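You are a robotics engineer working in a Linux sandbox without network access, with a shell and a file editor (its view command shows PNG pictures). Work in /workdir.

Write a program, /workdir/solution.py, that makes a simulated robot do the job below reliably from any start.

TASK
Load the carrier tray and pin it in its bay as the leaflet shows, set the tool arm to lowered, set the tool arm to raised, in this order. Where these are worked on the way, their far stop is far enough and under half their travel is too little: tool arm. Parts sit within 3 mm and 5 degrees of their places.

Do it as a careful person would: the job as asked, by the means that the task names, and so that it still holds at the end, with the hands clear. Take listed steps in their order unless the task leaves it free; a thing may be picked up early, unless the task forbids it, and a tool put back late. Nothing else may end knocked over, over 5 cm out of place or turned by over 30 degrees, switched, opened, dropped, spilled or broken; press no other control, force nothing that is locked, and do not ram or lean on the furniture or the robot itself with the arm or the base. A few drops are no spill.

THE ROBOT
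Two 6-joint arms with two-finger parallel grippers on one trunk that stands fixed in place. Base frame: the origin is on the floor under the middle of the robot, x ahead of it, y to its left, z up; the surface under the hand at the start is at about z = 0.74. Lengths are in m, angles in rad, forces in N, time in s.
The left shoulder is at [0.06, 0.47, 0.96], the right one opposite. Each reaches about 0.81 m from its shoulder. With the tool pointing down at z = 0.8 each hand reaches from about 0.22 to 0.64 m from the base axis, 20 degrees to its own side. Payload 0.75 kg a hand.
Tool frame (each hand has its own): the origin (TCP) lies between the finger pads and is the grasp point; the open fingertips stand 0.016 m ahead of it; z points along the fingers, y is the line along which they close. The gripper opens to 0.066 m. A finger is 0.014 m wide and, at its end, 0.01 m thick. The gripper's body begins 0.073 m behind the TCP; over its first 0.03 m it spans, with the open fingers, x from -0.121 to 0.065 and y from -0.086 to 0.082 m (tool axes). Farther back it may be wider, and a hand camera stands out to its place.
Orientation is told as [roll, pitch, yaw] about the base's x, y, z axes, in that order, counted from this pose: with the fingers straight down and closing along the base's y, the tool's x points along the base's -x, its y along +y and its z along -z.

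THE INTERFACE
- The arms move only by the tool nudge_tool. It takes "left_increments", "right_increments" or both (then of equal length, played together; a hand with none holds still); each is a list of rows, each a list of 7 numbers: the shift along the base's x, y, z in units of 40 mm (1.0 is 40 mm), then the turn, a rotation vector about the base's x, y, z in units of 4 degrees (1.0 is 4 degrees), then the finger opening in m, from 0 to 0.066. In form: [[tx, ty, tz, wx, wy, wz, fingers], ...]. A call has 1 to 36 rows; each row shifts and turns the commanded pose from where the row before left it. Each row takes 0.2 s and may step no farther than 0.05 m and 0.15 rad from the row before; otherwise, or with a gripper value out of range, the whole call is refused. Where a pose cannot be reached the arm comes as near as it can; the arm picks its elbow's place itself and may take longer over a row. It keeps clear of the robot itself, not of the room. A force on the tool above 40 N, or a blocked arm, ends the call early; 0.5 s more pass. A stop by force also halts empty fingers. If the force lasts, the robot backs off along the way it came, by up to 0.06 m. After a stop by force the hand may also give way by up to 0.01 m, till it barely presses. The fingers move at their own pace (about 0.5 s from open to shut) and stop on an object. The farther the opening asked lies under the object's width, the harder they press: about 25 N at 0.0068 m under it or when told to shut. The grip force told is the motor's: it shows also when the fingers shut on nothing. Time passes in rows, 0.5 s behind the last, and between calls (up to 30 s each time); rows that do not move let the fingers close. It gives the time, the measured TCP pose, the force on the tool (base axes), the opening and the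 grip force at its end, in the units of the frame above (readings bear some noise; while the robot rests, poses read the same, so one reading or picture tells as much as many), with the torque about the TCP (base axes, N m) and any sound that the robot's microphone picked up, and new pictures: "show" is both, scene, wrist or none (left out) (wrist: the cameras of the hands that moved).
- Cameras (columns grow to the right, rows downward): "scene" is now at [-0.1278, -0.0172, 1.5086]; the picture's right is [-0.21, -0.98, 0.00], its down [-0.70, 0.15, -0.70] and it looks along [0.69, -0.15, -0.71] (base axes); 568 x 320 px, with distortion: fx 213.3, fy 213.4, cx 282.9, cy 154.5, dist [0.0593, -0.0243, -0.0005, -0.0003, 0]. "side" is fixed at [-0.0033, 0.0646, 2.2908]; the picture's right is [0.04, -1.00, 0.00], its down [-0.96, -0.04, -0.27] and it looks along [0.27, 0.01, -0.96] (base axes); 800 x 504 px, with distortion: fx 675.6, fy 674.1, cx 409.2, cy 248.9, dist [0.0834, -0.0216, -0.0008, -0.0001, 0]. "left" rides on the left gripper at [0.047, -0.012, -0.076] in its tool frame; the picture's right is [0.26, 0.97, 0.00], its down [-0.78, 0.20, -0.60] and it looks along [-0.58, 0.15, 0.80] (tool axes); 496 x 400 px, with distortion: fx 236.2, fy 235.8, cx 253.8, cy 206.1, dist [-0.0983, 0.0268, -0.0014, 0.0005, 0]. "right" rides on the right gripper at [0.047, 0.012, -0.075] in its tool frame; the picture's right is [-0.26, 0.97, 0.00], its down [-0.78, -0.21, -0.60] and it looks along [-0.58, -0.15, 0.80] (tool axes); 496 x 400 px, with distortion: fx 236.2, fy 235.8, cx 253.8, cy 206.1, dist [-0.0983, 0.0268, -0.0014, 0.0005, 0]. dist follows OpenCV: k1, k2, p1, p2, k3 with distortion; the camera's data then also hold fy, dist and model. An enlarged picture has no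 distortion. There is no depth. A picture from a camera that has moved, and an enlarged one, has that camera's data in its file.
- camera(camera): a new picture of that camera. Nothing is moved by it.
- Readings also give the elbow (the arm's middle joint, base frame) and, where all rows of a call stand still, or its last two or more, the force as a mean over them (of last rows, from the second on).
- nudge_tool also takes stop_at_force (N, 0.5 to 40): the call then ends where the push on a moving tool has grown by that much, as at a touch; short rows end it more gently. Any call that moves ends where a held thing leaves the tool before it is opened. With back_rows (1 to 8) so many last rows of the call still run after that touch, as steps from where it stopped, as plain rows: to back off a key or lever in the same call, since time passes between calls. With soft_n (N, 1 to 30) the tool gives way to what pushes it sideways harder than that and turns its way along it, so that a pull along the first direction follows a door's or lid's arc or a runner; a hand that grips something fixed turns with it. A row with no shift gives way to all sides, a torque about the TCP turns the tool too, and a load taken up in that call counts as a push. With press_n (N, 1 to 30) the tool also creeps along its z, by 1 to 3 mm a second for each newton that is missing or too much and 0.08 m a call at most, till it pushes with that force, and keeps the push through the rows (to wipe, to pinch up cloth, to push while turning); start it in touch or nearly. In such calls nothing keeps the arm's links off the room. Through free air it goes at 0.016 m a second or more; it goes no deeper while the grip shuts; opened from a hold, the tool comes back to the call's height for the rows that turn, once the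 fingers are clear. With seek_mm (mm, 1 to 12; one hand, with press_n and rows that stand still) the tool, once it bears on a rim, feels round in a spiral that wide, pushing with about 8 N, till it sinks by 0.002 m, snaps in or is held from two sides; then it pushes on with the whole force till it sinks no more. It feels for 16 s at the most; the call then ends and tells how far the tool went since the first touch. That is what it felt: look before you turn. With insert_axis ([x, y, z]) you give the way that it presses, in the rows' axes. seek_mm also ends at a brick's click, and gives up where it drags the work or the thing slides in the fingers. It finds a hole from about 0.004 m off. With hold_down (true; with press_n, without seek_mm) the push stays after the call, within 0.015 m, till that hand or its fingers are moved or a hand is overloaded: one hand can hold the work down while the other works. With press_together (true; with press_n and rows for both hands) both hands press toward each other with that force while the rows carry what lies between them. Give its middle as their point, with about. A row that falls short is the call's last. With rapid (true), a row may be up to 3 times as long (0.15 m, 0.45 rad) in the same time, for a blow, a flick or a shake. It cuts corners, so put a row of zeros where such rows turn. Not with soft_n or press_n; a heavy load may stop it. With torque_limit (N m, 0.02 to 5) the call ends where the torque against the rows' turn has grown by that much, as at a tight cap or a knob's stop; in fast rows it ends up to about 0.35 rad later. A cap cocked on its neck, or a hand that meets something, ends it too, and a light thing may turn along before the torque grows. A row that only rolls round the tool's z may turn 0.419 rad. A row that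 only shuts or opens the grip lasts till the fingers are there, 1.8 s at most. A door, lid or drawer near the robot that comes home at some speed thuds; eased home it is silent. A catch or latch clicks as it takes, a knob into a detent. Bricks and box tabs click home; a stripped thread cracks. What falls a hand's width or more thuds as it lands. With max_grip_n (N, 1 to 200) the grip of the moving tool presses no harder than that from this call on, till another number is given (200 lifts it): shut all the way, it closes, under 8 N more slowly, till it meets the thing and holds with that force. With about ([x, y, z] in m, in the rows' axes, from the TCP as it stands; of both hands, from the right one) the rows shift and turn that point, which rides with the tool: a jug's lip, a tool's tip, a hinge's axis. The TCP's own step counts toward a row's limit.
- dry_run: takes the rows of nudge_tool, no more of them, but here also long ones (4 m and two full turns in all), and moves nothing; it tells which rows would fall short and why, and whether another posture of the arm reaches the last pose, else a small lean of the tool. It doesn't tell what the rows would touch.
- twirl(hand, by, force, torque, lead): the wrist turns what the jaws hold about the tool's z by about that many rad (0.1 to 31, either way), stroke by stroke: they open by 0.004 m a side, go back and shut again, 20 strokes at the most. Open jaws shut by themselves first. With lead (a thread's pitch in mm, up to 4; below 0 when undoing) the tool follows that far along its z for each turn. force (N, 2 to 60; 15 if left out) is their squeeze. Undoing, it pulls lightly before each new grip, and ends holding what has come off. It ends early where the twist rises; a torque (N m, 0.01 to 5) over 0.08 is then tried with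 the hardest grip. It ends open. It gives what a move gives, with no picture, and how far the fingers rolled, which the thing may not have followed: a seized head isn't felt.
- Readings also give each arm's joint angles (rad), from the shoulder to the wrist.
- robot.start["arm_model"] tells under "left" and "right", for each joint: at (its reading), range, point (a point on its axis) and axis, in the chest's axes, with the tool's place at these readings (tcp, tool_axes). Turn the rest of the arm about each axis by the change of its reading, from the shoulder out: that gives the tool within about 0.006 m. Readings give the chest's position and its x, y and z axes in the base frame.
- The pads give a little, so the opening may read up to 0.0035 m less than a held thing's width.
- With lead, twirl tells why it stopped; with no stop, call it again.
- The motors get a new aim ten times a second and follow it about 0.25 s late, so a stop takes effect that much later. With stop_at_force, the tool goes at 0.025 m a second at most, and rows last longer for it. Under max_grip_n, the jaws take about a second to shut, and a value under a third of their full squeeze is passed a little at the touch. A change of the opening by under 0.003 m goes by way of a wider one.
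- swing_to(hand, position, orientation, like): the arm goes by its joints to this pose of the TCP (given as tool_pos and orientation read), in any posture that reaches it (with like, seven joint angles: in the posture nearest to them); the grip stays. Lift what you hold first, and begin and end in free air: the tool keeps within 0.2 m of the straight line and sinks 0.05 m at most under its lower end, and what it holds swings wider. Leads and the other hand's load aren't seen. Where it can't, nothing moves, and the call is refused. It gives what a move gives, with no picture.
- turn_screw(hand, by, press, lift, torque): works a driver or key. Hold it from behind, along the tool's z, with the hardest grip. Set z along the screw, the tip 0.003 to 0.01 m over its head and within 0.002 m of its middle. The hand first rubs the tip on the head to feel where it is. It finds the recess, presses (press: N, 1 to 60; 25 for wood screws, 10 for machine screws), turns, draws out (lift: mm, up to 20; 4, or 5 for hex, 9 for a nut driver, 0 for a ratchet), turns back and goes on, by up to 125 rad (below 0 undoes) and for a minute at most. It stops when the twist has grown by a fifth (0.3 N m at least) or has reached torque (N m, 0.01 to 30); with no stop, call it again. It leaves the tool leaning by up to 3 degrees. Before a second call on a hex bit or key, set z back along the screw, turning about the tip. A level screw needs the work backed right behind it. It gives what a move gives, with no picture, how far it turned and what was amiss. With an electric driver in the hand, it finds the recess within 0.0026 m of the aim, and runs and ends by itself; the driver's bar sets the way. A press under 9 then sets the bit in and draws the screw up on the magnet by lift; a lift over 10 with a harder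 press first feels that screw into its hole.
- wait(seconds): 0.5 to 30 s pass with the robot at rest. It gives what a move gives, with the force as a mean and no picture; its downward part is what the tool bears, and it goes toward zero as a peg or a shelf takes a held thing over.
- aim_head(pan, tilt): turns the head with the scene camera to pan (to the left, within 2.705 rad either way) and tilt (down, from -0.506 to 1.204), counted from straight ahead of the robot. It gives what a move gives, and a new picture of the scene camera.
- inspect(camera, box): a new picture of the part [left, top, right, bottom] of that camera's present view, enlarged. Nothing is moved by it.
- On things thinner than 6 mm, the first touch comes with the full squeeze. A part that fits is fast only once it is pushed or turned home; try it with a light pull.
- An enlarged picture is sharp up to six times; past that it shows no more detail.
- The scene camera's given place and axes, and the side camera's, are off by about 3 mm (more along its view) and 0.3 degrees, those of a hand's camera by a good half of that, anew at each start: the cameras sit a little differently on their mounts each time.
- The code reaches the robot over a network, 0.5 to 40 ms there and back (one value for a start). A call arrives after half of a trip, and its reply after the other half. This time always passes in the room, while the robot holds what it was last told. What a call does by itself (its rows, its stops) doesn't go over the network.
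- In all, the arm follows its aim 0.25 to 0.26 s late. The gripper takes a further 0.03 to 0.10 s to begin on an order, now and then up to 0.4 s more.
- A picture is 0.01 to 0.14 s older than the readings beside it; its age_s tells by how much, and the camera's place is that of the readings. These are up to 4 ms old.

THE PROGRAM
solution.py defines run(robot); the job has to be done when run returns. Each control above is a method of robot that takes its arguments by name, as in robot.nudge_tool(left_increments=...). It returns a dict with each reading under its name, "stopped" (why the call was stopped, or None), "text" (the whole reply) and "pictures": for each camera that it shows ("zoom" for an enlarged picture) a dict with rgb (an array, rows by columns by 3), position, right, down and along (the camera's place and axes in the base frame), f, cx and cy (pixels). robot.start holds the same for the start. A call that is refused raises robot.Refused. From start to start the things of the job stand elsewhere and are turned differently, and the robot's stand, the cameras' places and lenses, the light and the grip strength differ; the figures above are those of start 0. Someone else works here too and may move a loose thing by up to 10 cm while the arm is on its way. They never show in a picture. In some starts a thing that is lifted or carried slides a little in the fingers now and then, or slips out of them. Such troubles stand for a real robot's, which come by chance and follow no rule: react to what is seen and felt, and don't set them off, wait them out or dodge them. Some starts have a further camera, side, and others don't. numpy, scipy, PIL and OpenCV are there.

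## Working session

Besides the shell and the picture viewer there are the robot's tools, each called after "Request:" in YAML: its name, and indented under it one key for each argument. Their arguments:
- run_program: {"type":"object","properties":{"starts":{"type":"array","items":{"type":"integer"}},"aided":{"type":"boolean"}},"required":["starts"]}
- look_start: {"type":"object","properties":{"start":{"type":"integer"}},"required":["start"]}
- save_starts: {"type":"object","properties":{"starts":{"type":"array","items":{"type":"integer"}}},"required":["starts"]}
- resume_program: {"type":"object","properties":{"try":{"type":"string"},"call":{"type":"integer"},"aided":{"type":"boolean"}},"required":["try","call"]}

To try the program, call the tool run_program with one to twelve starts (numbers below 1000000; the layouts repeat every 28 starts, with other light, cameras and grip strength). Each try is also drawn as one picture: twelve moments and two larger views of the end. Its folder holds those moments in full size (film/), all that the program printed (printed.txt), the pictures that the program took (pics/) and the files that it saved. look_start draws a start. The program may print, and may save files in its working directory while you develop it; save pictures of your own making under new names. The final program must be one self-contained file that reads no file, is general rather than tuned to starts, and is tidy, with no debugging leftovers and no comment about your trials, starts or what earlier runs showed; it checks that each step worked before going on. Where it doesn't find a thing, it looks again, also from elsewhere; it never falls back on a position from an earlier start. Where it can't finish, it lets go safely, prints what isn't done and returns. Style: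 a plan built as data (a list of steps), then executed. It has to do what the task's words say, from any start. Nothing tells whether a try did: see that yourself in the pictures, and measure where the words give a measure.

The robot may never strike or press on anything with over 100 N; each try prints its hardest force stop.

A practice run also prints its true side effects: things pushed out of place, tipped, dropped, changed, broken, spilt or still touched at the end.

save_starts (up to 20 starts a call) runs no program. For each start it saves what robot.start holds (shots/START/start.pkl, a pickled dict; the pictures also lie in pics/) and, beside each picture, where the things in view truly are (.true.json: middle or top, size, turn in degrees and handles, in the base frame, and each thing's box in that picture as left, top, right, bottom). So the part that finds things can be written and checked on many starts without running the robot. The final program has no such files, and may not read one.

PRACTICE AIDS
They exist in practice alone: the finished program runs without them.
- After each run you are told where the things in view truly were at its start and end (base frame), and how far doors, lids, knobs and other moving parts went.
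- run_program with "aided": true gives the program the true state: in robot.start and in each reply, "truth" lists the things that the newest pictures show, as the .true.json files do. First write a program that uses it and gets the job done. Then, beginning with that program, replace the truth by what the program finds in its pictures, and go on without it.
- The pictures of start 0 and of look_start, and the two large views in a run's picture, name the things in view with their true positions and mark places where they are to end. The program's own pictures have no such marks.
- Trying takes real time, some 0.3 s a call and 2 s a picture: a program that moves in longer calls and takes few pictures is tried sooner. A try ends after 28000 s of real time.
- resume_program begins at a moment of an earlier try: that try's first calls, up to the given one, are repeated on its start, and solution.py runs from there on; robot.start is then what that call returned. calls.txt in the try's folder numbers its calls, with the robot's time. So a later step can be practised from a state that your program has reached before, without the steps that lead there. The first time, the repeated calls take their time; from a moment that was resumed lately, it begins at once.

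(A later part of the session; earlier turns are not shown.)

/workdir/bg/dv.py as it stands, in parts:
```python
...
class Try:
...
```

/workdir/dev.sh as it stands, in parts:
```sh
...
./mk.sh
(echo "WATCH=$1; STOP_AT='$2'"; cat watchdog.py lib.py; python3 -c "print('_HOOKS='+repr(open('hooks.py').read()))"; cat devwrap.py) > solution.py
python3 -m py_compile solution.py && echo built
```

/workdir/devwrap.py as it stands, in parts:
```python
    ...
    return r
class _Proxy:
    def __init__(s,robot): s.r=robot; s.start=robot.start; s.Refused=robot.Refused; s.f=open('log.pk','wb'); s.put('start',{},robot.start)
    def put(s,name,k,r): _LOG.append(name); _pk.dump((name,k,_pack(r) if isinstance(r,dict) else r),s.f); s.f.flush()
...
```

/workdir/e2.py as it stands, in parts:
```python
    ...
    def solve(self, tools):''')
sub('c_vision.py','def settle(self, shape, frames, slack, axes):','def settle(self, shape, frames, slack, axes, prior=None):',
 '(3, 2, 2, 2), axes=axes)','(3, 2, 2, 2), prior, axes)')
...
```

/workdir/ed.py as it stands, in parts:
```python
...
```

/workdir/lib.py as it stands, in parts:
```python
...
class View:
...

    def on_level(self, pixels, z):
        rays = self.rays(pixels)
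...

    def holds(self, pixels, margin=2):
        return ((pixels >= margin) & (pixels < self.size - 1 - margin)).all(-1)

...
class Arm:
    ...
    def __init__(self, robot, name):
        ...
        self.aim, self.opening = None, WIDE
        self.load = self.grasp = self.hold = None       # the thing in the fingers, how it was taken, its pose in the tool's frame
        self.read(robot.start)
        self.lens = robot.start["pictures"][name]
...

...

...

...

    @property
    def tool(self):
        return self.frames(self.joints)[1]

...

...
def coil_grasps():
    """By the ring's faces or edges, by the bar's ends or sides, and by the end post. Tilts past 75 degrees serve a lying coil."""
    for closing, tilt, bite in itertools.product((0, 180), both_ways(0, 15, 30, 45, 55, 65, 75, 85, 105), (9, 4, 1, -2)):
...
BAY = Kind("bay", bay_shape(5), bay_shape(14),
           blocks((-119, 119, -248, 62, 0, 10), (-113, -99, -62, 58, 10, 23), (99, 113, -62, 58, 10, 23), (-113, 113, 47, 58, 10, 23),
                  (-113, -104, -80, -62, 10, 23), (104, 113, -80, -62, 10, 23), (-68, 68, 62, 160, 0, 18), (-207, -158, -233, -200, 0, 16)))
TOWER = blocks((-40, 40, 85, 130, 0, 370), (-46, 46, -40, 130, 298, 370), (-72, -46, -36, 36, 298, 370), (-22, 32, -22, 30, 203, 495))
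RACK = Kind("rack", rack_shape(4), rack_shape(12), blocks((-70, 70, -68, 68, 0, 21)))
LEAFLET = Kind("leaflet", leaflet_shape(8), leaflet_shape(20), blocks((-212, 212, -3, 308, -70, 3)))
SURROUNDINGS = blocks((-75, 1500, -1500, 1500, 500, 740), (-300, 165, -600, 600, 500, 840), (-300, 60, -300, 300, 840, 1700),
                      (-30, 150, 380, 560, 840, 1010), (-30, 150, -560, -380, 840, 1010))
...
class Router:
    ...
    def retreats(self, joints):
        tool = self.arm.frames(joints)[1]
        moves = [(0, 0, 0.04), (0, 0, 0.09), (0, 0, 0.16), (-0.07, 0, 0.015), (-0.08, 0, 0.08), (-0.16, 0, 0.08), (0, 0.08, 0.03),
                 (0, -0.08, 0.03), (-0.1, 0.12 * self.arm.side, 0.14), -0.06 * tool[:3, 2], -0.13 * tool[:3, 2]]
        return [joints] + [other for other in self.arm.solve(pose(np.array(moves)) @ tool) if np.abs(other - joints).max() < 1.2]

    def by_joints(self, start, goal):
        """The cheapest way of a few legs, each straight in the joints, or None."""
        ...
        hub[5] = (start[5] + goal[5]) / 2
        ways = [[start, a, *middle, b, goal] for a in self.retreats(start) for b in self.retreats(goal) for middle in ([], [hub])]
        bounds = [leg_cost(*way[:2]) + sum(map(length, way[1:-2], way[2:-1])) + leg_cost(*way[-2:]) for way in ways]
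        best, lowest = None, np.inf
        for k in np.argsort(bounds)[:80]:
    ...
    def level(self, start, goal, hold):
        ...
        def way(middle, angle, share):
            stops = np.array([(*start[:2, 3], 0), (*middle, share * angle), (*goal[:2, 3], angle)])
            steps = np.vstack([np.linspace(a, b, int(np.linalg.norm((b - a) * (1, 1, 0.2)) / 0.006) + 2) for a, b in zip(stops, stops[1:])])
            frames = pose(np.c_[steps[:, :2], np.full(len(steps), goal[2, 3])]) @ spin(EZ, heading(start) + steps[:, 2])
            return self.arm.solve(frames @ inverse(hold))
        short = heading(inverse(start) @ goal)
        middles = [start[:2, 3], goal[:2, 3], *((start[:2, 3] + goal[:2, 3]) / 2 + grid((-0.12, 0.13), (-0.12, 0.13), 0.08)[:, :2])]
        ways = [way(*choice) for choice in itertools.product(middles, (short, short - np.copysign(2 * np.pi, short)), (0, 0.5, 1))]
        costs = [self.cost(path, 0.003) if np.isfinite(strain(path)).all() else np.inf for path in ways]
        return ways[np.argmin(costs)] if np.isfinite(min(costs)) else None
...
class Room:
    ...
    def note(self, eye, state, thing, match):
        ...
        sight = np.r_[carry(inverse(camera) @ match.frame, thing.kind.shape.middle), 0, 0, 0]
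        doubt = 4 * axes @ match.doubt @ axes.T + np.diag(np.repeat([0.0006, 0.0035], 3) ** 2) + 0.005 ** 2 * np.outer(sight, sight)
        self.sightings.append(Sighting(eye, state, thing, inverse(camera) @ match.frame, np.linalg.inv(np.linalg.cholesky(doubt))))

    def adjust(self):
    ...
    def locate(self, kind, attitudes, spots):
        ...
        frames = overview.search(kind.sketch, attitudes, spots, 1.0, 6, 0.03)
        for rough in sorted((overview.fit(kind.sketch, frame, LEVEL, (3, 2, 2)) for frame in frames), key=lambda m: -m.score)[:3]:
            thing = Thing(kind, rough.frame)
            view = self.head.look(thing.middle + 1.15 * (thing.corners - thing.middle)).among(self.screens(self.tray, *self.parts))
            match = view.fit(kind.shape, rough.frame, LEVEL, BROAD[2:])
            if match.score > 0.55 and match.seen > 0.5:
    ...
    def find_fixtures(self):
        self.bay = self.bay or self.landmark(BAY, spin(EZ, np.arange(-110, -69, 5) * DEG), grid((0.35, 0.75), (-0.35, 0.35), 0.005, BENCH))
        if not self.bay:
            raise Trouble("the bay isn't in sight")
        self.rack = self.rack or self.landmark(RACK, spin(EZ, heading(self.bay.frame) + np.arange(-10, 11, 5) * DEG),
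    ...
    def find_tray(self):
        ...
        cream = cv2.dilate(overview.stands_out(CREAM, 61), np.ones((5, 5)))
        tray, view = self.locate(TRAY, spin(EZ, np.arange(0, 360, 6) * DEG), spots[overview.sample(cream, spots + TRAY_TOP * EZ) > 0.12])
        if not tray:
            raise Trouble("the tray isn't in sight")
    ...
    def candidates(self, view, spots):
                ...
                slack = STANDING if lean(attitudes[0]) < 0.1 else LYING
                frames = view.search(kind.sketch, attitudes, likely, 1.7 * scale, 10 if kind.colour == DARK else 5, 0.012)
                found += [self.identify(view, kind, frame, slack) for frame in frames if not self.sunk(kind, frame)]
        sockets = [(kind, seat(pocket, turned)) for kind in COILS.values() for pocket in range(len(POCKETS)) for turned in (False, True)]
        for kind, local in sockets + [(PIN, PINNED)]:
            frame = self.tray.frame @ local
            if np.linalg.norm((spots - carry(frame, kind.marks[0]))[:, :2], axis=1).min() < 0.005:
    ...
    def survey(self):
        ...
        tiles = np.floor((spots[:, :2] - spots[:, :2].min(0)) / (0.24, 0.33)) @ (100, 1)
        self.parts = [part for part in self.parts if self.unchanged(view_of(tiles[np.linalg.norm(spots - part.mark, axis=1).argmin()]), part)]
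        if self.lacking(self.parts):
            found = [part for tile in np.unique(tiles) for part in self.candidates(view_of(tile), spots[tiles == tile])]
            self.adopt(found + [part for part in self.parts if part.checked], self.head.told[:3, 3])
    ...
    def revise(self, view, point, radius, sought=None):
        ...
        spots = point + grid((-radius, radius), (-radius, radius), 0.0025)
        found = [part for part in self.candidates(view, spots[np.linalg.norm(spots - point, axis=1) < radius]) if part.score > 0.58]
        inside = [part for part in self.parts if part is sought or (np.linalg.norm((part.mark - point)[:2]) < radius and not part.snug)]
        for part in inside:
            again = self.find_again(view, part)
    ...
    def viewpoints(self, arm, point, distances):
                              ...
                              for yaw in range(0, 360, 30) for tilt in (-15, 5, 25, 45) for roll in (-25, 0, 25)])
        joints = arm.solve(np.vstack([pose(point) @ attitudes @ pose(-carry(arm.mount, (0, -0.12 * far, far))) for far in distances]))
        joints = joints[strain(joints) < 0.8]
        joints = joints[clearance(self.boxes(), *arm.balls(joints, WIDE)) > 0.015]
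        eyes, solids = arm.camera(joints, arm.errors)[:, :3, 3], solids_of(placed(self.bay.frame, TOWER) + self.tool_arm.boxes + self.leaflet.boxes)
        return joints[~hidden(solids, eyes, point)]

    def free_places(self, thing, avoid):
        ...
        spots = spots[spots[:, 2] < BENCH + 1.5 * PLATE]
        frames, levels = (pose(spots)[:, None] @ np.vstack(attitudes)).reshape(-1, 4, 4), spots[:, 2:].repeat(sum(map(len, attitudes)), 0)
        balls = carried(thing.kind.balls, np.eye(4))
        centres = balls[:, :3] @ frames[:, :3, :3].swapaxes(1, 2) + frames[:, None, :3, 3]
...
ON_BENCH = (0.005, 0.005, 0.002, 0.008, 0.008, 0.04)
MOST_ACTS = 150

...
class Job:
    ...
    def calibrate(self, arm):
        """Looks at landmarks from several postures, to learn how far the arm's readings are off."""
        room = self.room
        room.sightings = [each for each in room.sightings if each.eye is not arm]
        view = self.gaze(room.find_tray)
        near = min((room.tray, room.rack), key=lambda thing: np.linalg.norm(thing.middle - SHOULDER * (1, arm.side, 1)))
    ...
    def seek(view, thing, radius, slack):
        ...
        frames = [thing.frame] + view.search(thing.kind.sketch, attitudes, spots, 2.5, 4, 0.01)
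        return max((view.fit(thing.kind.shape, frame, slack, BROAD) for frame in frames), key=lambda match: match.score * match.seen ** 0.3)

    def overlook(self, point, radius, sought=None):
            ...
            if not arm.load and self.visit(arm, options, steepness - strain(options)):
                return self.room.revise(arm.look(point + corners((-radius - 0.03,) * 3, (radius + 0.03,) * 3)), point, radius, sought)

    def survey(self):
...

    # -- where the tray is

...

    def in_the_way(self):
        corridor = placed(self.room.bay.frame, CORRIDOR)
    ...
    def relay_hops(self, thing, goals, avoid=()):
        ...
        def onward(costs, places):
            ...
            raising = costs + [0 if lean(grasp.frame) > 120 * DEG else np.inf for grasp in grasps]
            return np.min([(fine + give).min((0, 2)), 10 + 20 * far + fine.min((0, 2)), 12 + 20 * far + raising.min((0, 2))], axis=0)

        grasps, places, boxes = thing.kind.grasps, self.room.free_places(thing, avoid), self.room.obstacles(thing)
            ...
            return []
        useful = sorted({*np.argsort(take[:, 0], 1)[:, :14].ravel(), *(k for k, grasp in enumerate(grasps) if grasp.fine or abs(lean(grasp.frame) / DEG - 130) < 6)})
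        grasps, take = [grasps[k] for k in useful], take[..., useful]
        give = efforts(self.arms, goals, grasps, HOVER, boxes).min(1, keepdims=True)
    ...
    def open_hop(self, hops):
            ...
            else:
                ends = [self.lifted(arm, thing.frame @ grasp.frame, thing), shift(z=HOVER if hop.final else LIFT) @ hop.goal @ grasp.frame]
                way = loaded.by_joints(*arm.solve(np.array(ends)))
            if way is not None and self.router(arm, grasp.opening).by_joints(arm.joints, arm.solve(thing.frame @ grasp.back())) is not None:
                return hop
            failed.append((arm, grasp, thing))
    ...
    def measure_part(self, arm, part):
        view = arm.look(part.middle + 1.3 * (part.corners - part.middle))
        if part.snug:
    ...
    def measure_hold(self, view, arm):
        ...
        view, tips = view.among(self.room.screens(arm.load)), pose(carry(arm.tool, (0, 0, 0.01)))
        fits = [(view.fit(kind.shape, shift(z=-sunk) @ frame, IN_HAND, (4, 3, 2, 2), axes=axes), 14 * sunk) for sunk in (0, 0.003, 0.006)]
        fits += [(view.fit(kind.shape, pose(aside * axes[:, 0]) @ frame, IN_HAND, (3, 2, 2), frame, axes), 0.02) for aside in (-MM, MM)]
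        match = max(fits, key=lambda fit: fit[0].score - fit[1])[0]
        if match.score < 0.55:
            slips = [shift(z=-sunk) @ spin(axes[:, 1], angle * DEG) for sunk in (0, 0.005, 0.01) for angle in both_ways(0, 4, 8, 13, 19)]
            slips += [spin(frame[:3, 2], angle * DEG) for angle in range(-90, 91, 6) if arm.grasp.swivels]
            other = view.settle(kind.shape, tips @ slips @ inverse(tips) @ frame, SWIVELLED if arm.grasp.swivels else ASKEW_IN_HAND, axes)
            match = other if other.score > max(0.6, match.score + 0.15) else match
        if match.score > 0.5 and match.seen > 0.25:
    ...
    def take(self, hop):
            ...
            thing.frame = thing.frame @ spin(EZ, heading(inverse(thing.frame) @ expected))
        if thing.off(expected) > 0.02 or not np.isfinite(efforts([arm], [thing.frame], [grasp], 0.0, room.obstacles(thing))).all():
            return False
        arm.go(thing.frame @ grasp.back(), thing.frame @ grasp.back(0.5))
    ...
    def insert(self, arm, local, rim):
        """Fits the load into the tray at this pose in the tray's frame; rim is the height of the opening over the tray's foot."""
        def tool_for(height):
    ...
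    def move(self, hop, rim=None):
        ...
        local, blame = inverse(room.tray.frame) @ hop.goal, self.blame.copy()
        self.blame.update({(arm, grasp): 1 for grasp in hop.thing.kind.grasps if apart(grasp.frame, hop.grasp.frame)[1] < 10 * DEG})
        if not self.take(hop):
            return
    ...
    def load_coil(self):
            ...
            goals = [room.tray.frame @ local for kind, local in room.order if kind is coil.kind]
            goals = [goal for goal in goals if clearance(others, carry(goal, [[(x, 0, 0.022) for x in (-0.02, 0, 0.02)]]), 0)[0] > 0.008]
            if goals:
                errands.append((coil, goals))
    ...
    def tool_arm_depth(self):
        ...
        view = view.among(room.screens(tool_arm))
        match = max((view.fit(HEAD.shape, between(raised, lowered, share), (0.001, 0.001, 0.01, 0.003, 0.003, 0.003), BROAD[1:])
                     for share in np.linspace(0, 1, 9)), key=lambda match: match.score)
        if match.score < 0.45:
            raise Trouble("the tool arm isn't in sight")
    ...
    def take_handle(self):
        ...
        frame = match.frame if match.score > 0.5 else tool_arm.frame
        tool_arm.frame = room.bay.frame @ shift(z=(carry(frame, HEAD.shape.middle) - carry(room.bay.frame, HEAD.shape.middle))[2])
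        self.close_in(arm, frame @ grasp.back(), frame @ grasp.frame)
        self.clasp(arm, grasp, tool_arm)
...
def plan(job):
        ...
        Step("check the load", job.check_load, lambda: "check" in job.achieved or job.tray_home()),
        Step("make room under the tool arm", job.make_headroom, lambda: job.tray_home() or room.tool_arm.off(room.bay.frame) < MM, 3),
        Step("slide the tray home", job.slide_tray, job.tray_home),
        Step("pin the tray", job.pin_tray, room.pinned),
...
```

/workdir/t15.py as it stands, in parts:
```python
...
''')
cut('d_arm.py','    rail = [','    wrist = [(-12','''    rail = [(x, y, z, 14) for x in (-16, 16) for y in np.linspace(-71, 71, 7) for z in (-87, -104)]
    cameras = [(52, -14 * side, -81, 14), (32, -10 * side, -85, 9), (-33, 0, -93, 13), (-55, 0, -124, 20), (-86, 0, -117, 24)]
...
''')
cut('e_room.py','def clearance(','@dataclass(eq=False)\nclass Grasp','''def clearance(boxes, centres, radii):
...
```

```bash
cd /workdir; python3 - <<'E'
from ed import *
sub('d_arm.py',
'''        self.load = self.grasp = self.hold = None       # the thing in the fingers, how it was taken, its pose in the tool's frame
''','''        self.load = self.grasp = None       # the thing in the fingers and how it was taken
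        self.hold = None                    # its pose in the tool's frame
''')
sub('e_room.py',
'''"""By the ring's faces or edges, by the bar's ends or sides, and by the end post. Tilts past 75 degrees serve a lying coil."""''',
'''"""By the ring's faces or edges, the bar's ends or sides, and the end post. The flattest ones serve a lying coil."""''',
'''           blocks((-119, 119, -248, 62, 0, 10), (-113, -99, -62, 58, 10, 23), (99, 113, -62, 58, 10, 23), (-113, 113, 47, 58, 10, 23),
                  (-113, -104, -80, -62, 10, 23), (104, 113, -80, -62, 10, 23), (-68, 68, 62, 160, 0, 18), (-207, -158, -233, -200, 0, 16)))
TOWER = blocks((-40, 40, 85, 130, 0, 370), (-46, 46, -40, 130, 298, 370), (-72, -46, -36, 36, 298, 370), (-22, 32, -22, 30, 203, 495))
''','''           blocks((-119, 119, -248, 62, 0, 10), (-113, -99, -62, 58, 10, 23), (99, 113, -62, 58, 10, 23),
                  (-113, 113, 47, 58, 10, 23), (-113, -104, -80, -62, 10, 23), (104, 113, -80, -62, 10, 23),
                  (-68, 68, 62, 160, 0, 18), (-207, -158, -233, -200, 0, 16)))
TOWER = blocks((-40, 40, 85, 130, 0, 370), (-46, 46, -40, 130, 298, 370), (-72, -46, -36, 36, 298, 370),
               (-22, 32, -22, 30, 203, 495))
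''',
'''        moves = [(0, 0, 0.04), (0, 0, 0.09), (0, 0, 0.16), (-0.07, 0, 0.015), (-0.08, 0, 0.08), (-0.16, 0, 0.08), (0, 0.08, 0.03),
                 (0, -0.08, 0.03), (-0.1, 0.12 * self.arm.side, 0.14), -0.06 * tool[:3, 2], -0.13 * tool[:3, 2]]
        return [joints] + [other for other in self.arm.solve(pose(np.array(moves)) @ tool) if np.abs(other - joints).max() < 1.2]
''','''        moves = [(0, 0, 0.04), (0, 0, 0.09), (0, 0, 0.16), (-0.07, 0, 0.015), (-0.08, 0, 0.08), (-0.16, 0, 0.08),
                 (0, 0.08, 0.03), (0, -0.08, 0.03), (-0.1, 0.12 * self.arm.side, 0.14), -0.06 * tool[:3, 2], -0.13 * tool[:3, 2]]
        others = self.arm.solve(pose(np.array(moves)) @ tool)
        return [joints, *others[np.abs(others - joints).max(1) < 1.2]]
'''.replace('''(0, -0.08, 0.03), (-0.1, 0.12 * self.arm.side, 0.14), -0.06 * tool[:3, 2], -0.13 * tool[:3, 2]]''','''(0, -0.08, 0.03), (-0.1, 0.12 * self.arm.side, 0.14), *np.outer((-0.06, -0.13), tool[:3, 2])]'''),
'''        ways = [[start, a, *middle, b, goal] for a in self.retreats(start) for b in self.retreats(goal) for middle in ([], [hub])]
''','''        ways = [[start, a, *middle, b, goal]
                for a, b, middle in itertools.product(self.retreats(start), self.retreats(goal), ([], [hub]))]
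''',
'''            steps = np.vstack([np.linspace(a, b, int(np.linalg.norm((b - a) * (1, 1, 0.2)) / 0.006) + 2) for a, b in zip(stops, stops[1:])])
''','''            counts = (np.linalg.norm(np.diff(stops, axis=0) * (1, 1, 0.2), axis=1) / 0.006).astype(int) + 2
            steps = np.vstack(list(map(np.linspace, stops, stops[1:], counts)))
''',
'''        middles = [start[:2, 3], goal[:2, 3], *((start[:2, 3] + goal[:2, 3]) / 2 + grid((-0.12, 0.13), (-0.12, 0.13), 0.08)[:, :2])]
        ways = [way(*choice) for choice in itertools.product(middles, (short, short - np.copysign(2 * np.pi, short)), (0, 0.5, 1))]
''','''        angles, detours = (short, short - np.copysign(2 * np.pi, short)), grid((-0.12, 0.13), (-0.12, 0.13), 0.08)[:, :2]
        middles = [start[:2, 3], goal[:2, 3], *((start[:2, 3] + goal[:2, 3]) / 2 + detours)]
        ways = [way(*choice) for choice in itertools.product(middles, angles, (0, 0.5, 1))]
''')
sub('f_know.py',
'''        doubt = 4 * axes @ match.doubt @ axes.T + np.diag(np.repeat([0.0006, 0.0035], 3) ** 2) + 0.005 ** 2 * np.outer(sight, sight)
        self.sightings.append(Sighting(eye, state, thing, inverse(camera) @ match.frame, np.linalg.inv(np.linalg.cholesky(doubt))))
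''','''        least = np.diag(np.repeat([0.0006, 0.0035], 3) ** 2) + 0.005 ** 2 * np.outer(sight, sight)
        weights = np.linalg.inv(np.linalg.cholesky(4 * axes @ match.doubt @ axes.T + least))
        self.sightings.append(Sighting(eye, state, thing, inverse(camera) @ match.frame, weights))
''',
'''        for rough in sorted((overview.fit(kind.sketch, frame, LEVEL, (3, 2, 2)) for frame in frames), key=lambda m: -m.score)[:3]:
            thing = Thing(kind, rough.frame)
            view = self.head.look(thing.middle + 1.15 * (thing.corners - thing.middle)).among(self.screens(self.tray, *self.parts))
''','''        roughs = [overview.fit(kind.sketch, frame, LEVEL, (3, 2, 2)) for frame in frames]
        for rough in sorted(roughs, key=lambda match: -match.score)[:3]:
            thing = Thing(kind, rough.frame)
            view = self.head.look(thing.bounds(1.15)).among(self.screens(self.tray, *self.parts))
''',
'''        self.bay = self.bay or self.landmark(BAY, spin(EZ, np.arange(-110, -69, 5) * DEG), grid((0.35, 0.75), (-0.35, 0.35), 0.005, BENCH))
''','''        self.bay = self.bay or self.landmark(BAY, spin(EZ, np.arange(-110, -69, 5) * DEG),
                                             grid((0.35, 0.75), (-0.35, 0.35), 0.005, BENCH))
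''',
'''        tray, view = self.locate(TRAY, spin(EZ, np.arange(0, 360, 6) * DEG), spots[overview.sample(cream, spots + TRAY_TOP * EZ) > 0.12])
''','''        spots = spots[overview.sample(cream, spots + TRAY_TOP * EZ) > 0.12]
        tray, view = self.locate(TRAY, spin(EZ, np.arange(0, 360, 6) * DEG), spots)
''',
'''                frames = view.search(kind.sketch, attitudes, likely, 1.7 * scale, 10 if kind.colour == DARK else 5, 0.012)
''','''                frames = view.search(kind.sketch, attitudes, likely, 1.7 * scale, 10 if kind.colour == DARK else 5, 0.012)
''',
'''        sockets = [(kind, seat(pocket, turned)) for kind in COILS.values() for pocket in range(len(POCKETS)) for turned in (False, True)]
        for kind, local in sockets + [(PIN, PINNED)]:
''','''        seats = itertools.starmap(seat, itertools.product(range(len(POCKETS)), (False, True)))
        for kind, local in [*itertools.product(COILS.values(), seats), (PIN, PINNED)]:
''',
'''        self.parts = [part for part in self.parts if self.unchanged(view_of(tiles[np.linalg.norm(spots - part.mark, axis=1).argmin()]), part)]
''','''        self.parts = [part for part in self.parts
                      if self.unchanged(view_of(tiles[np.linalg.norm(spots - part.mark, axis=1).argmin()]), part)]
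''',
'''        found = [part for part in self.candidates(view, spots[np.linalg.norm(spots - point, axis=1) < radius]) if part.score > 0.58]
        inside = [part for part in self.parts if part is sought or (np.linalg.norm((part.mark - point)[:2]) < radius and not part.snug)]
''','''        spots = spots[np.linalg.norm(spots - point, axis=1) < radius]
        found = [part for part in self.candidates(view, spots) if part.score > 0.58]
        inside = [part for part in self.parts
                  if part is sought or (np.linalg.norm((part.mark - point)[:2]) < radius and not part.snug)]
''',
'''        joints = arm.solve(np.vstack([pose(point) @ attitudes @ pose(-carry(arm.mount, (0, -0.12 * far, far))) for far in distances]))
''','''        sights = [carry(arm.mount, (0, -0.12 * far, far)) for far in distances]
        joints = arm.solve(np.vstack([pose(point) @ attitudes @ pose(-sight) for sight in sights]))
''',
'''        eyes, solids = arm.camera(joints, arm.errors)[:, :3, 3], solids_of(placed(self.bay.frame, TOWER) + self.tool_arm.boxes + self.leaflet.boxes)
        return joints[~hidden(solids, eyes, point)]
''','''        solids = solids_of(placed(self.bay.frame, TOWER) + self.tool_arm.boxes + self.leaflet.boxes)
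        return joints[~hidden(solids, arm.camera(joints, arm.errors)[:, :3, 3], point)]
''',
'''        frames, levels = (pose(spots)[:, None] @ np.vstack(attitudes)).reshape(-1, 4, 4), spots[:, 2:].repeat(sum(map(len, attitudes)), 0)
''','''        frames = (pose(spots)[:, None] @ np.vstack(attitudes)).reshape(-1, 4, 4)
        levels = spots[:, 2:].repeat(sum(map(len, attitudes)), 0)
''')
sub('e_room.py','''    @property
    def mark(self):''','''    def bounds(self, scale):
        """Its corners, spread out by this factor."""
        return self.middle + scale * (self.corners - self.middle)

    @property
    def mark(self):''')
sub('g_job.py',
'arm.look(part.middle + 1.3 * (part.corners - part.middle))','arm.look(part.bounds(1.3))',
'''        return max((view.fit(thing.kind.shape, frame, slack, BROAD) for frame in frames), key=lambda match: match.score * match.seen ** 0.3)
''','''        matches = [view.fit(thing.kind.shape, frame, slack, BROAD) for frame in frames]
        return max(matches, key=lambda match: match.score * match.seen ** 0.3)
''',
'''                return self.room.revise(arm.look(point + corners((-radius - 0.03,) * 3, (radius + 0.03,) * 3)), point, radius, sought)
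''','''                view = arm.look(point + (radius + 0.03) * corners((-1, -1, -1), (1, 1, 1)))
                return self.room.revise(view, point, radius, sought)
''',
'''            return np.min([(fine + give).min((0, 2)), 10 + 20 * far + fine.min((0, 2)), 12 + 20 * far + raising.min((0, 2))], axis=0)
''','''            detour = 20 * far + np.minimum(10 + fine, 12 + raising).min((0, 2))
            return np.minimum((fine + give).min((0, 2)), detour)
''',
'''        useful = sorted({*np.argsort(take[:, 0], 1)[:, :14].ravel(), *(k for k, grasp in enumerate(grasps) if grasp.fine or abs(lean(grasp.frame) / DEG - 130) < 6)})
''','''        easiest = np.argsort(take[:, 0], 1)[:, :14]
        useful = [k for k, grasp in enumerate(grasps) if k in easiest or grasp.fine or abs(lean(grasp.frame) / DEG - 130) < 6]
''',
'''                ends = [self.lifted(arm, thing.frame @ grasp.frame, thing), shift(z=HOVER if hop.final else LIFT) @ hop.goal @ grasp.frame]
                way = loaded.by_joints(*arm.solve(np.array(ends)))
            if way is not None and self.router(arm, grasp.opening).by_joints(arm.joints, arm.solve(thing.frame @ grasp.back())) is not None:
''','''                start = self.lifted(arm, thing.frame @ grasp.frame, thing)
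                end = shift(z=HOVER if hop.final else LIFT) @ hop.goal @ grasp.frame
                way = loaded.by_joints(arm.solve(start), arm.solve(end))
            before = arm.solve(thing.frame @ grasp.back())
            if way is not None and self.router(arm, grasp.opening).by_joints(arm.joints, before) is not None:
''',
'''        fits = [(view.fit(kind.shape, shift(z=-sunk) @ frame, IN_HAND, (4, 3, 2, 2), axes=axes), 14 * sunk) for sunk in (0, 0.003, 0.006)]
        fits += [(view.fit(kind.shape, pose(aside * axes[:, 0]) @ frame, IN_HAND, (3, 2, 2), frame, axes), 0.02) for aside in (-MM, MM)]
        match = max(fits, key=lambda fit: fit[0].score - fit[1])[0]
''','''        fit = partial(view.fit, kind.shape, slack=IN_HAND, axes=axes)
        rivals = [(fit(shift(z=-sunk) @ frame, reaches=(4, 3, 2, 2)), 14 * sunk) for sunk in (0, 0.003, 0.006)]
        rivals += [(fit(pose(aside * axes[:, 0]) @ frame, reaches=(3, 2, 2), prior=frame), 0.02) for aside in (-MM, MM)]
        match = max(rivals, key=lambda rival: rival[0].score - rival[1])[0]
''',
'''            slips = [shift(z=-sunk) @ spin(axes[:, 1], angle * DEG) for sunk in (0, 0.005, 0.01) for angle in both_ways(0, 4, 8, 13, 19)]
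''','''            slips = [shift(z=-sunk) @ spin(axes[:, 1], angle * DEG)
                     for sunk in (0, 0.005, 0.01) for angle in both_ways(0, 4, 8, 13, 19)]
''',
'''            other = view.settle(kind.shape, tips @ slips @ inverse(tips) @ frame, SWIVELLED if arm.grasp.swivels else ASKEW_IN_HAND, axes)
''','''            slack = SWIVELLED if arm.grasp.swivels else ASKEW_IN_HAND
            other = view.settle(kind.shape, tips @ slips @ inverse(tips) @ frame, slack, axes)
''',
'''        if thing.off(expected) > 0.02 or not np.isfinite(efforts([arm], [thing.frame], [grasp], 0.0, room.obstacles(thing))).all():
''','''        if thing.off(expected) > 0.02 or np.isinf(efforts([arm], [thing.frame], [grasp], 0.0, room.obstacles(thing))).any():
''',
'''        """Fits the load into the tray at this pose in the tray's frame; rim is the height of the opening over the tray's foot."""''',
'''        """Fits the load into the tray at this pose in the tray's frame; rim is the opening's height in that frame."""''',
'''        self.blame.update({(arm, grasp): 1 for grasp in hop.thing.kind.grasps if apart(grasp.frame, hop.grasp.frame)[1] < 10 * DEG})
''','''        self.blame.update((arm, grasp) for grasp in hop.thing.kind.grasps if apart(grasp.frame, hop.grasp.frame)[1] < 10 * DEG)
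''',
'''            goals = [goal for goal in goals if clearance(others, carry(goal, [[(x, 0, 0.022) for x in (-0.02, 0, 0.02)]]), 0)[0] > 0.008]
''','''            goals = [goal for goal in goals if clearance(others, carry(goal, posts), 0) > 0.008]
''',
'''        room = self.room
        errands = []
''','''        room, errands, posts = self.room, [], [(x, 0, 0.022) for x in (-0.02, 0, 0.02)]
''',
'''        match = max((view.fit(HEAD.shape, between(raised, lowered, share), (0.001, 0.001, 0.01, 0.003, 0.003, 0.003), BROAD[1:])
                     for share in np.linspace(0, 1, 9)), key=lambda match: match.score)
''','''        matches = [view.fit(HEAD.shape, between(raised, lowered, share), ON_RAIL, BROAD[1:]) for share in np.linspace(0, 1, 9)]
        match = max(matches, key=lambda match: match.score)
''',
'''MOST_ACTS = 150''','''ON_RAIL = (0.001, 0.001, 0.01, 0.003, 0.003, 0.003)
MOST_ACTS = 150''',
'''        tool_arm.frame = room.bay.frame @ shift(z=(carry(frame, HEAD.shape.middle) - carry(room.bay.frame, HEAD.shape.middle))[2])
''','''        tool_arm.frame = levelled(room.bay.frame, (carry(frame, HEAD.shape.middle) - HEAD.shape.middle)[2])
''',
'''        Step("make room under the tool arm", job.make_headroom, lambda: job.tray_home() or room.tool_arm.off(room.bay.frame) < MM, 3),
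''','''        Step("make room under the tool arm", job.make_headroom, lambda: job.tray_home() or job.tool_arm_up(), 3),
''',
'''    def in_the_way(self):''','''    def tool_arm_up(self):
        return self.room.tool_arm.off(self.room.bay.frame) < MM

    def in_the_way(self):''',
'''    # -- where the tray is''','''    # -- how the job stands''')
E
./mk.sh; awk 'length>128 {print FILENAME":"FNR":"$0}' src/*.py | sed 's/^src\///' | cut -c1-190; python3 - <<'E'
import ast,re
s=open('/workdir/lib.py').read(); t=ast.parse(s)
names=set()
for n in ast.walk(t):
    if isinstance(n,(ast.FunctionDef,ast.ClassDef)): names.add(n.name)
    if isinstance(n,ast.Name) and isinstance(n.ctx,ast.Store): names.add(n.id)
    if isinstance(n,ast.alias): names.add((n.asname or n.name).split('.')[0])
    if isinstance(n,ast.Attribute) and isinstance(n.ctx,ast.Store): names.add(n.attr)
print([n for n in names if len(re.findall(r'\b'+n+r'\b',s))<2])
for f in ast.walk(t):
    if isinstance(f,ast.FunctionDef):
        st={n.id for n in ast.walk(f) if isinstance(n,ast.Name) and isinstance(n.ctx,ast.Store)}|{a.arg for a in f.args.args}
        ld={n.id for n in ast.walk(f) if isinstance(n,ast.Name) and isinstance(n.ctx,ast.Load)}
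        if st-ld-{'_'}: print(f.name,st-ld-{'_'})
E
```

```text
f_know.py:261:        """If a part is seen in the socket at this pose in the tray's frame, the socket tells its pose better than the picture."""
['on_level']
camera {'self'}
```

```bash
cd /workdir; python3 - <<'E'
from ed import *
cut('c_vision.py','    def on_level','    def holds','')
sub('f_know.py','''"""If a part is seen in the socket at this pose in the tray's frame, the socket tells its pose better than the picture."""''','''"""If a part is seen in the socket at this pose in the tray's frame, it takes the socket's pose."""''')
s=open('devwrap.py').read()
s=s.replace("s.r=robot; s.start=robot.start;","s.r=robot; s.start=_full(robot);").replace("s.put('start',{},robot.start)","s.put('start',{},s.start)").replace("class _Proxy:","""def _full(robot):
    st=dict(robot.start); st['pictures']=dict(st.get('pictures') or {})
    for n in ('left','right'):
        if n not in st['pictures']: st['pictures'][n]=robot.camera(camera=n)['pictures'][n]
    return st
class _Proxy:""")
open('devwrap.py','w').write(s)
E
./mk.sh; grep -c "rays(" lib.py; grep -n "rays" lib.py; (OMP_NUM_THREADS=1 timeout 400 python3 mock.py "[102]" > /tmp/a.txt 2>&1 &  OMP_NUM_THREADS=1 timeout 400 python3 mock.py "[24]" > /tmp/b.txt 2>&1; wait); cat /tmp/a.txt /tmp/b.txt
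```

```text
1
350:    def rays(self, pixels):
102 93s calls 240 rows 2789 gap 2 blaR>4/15 blaL0/15 redR>7/30 redL0/15 blaR>4/0 blaL0/15 redR>6/45 redL2/15 bluR>9/75 bluL0/15 bluR>13/50 bluL2/15 pinR>4/30 traL1/10 traR1/10 pinR2/30 handler 90 
24 88s calls 232 rows 2672 gap 2 redL1/0 redR>4/15 redL0/15 blaR>5/45 blaL0/15 blaL>6/55 blaL0/0 bluR>8/30 bluL0/15 bluR>6/15 bluL2/0 pinR>4/30 traL0/0 traR1/10 pinR2/30 handler 90 
```

```bash
cd /workdir; python3 - <<'E'
from ed import *
cut('c_vision.py','    def rays','    def holds','')
E
./dev.sh 2700
```

```text
built
```

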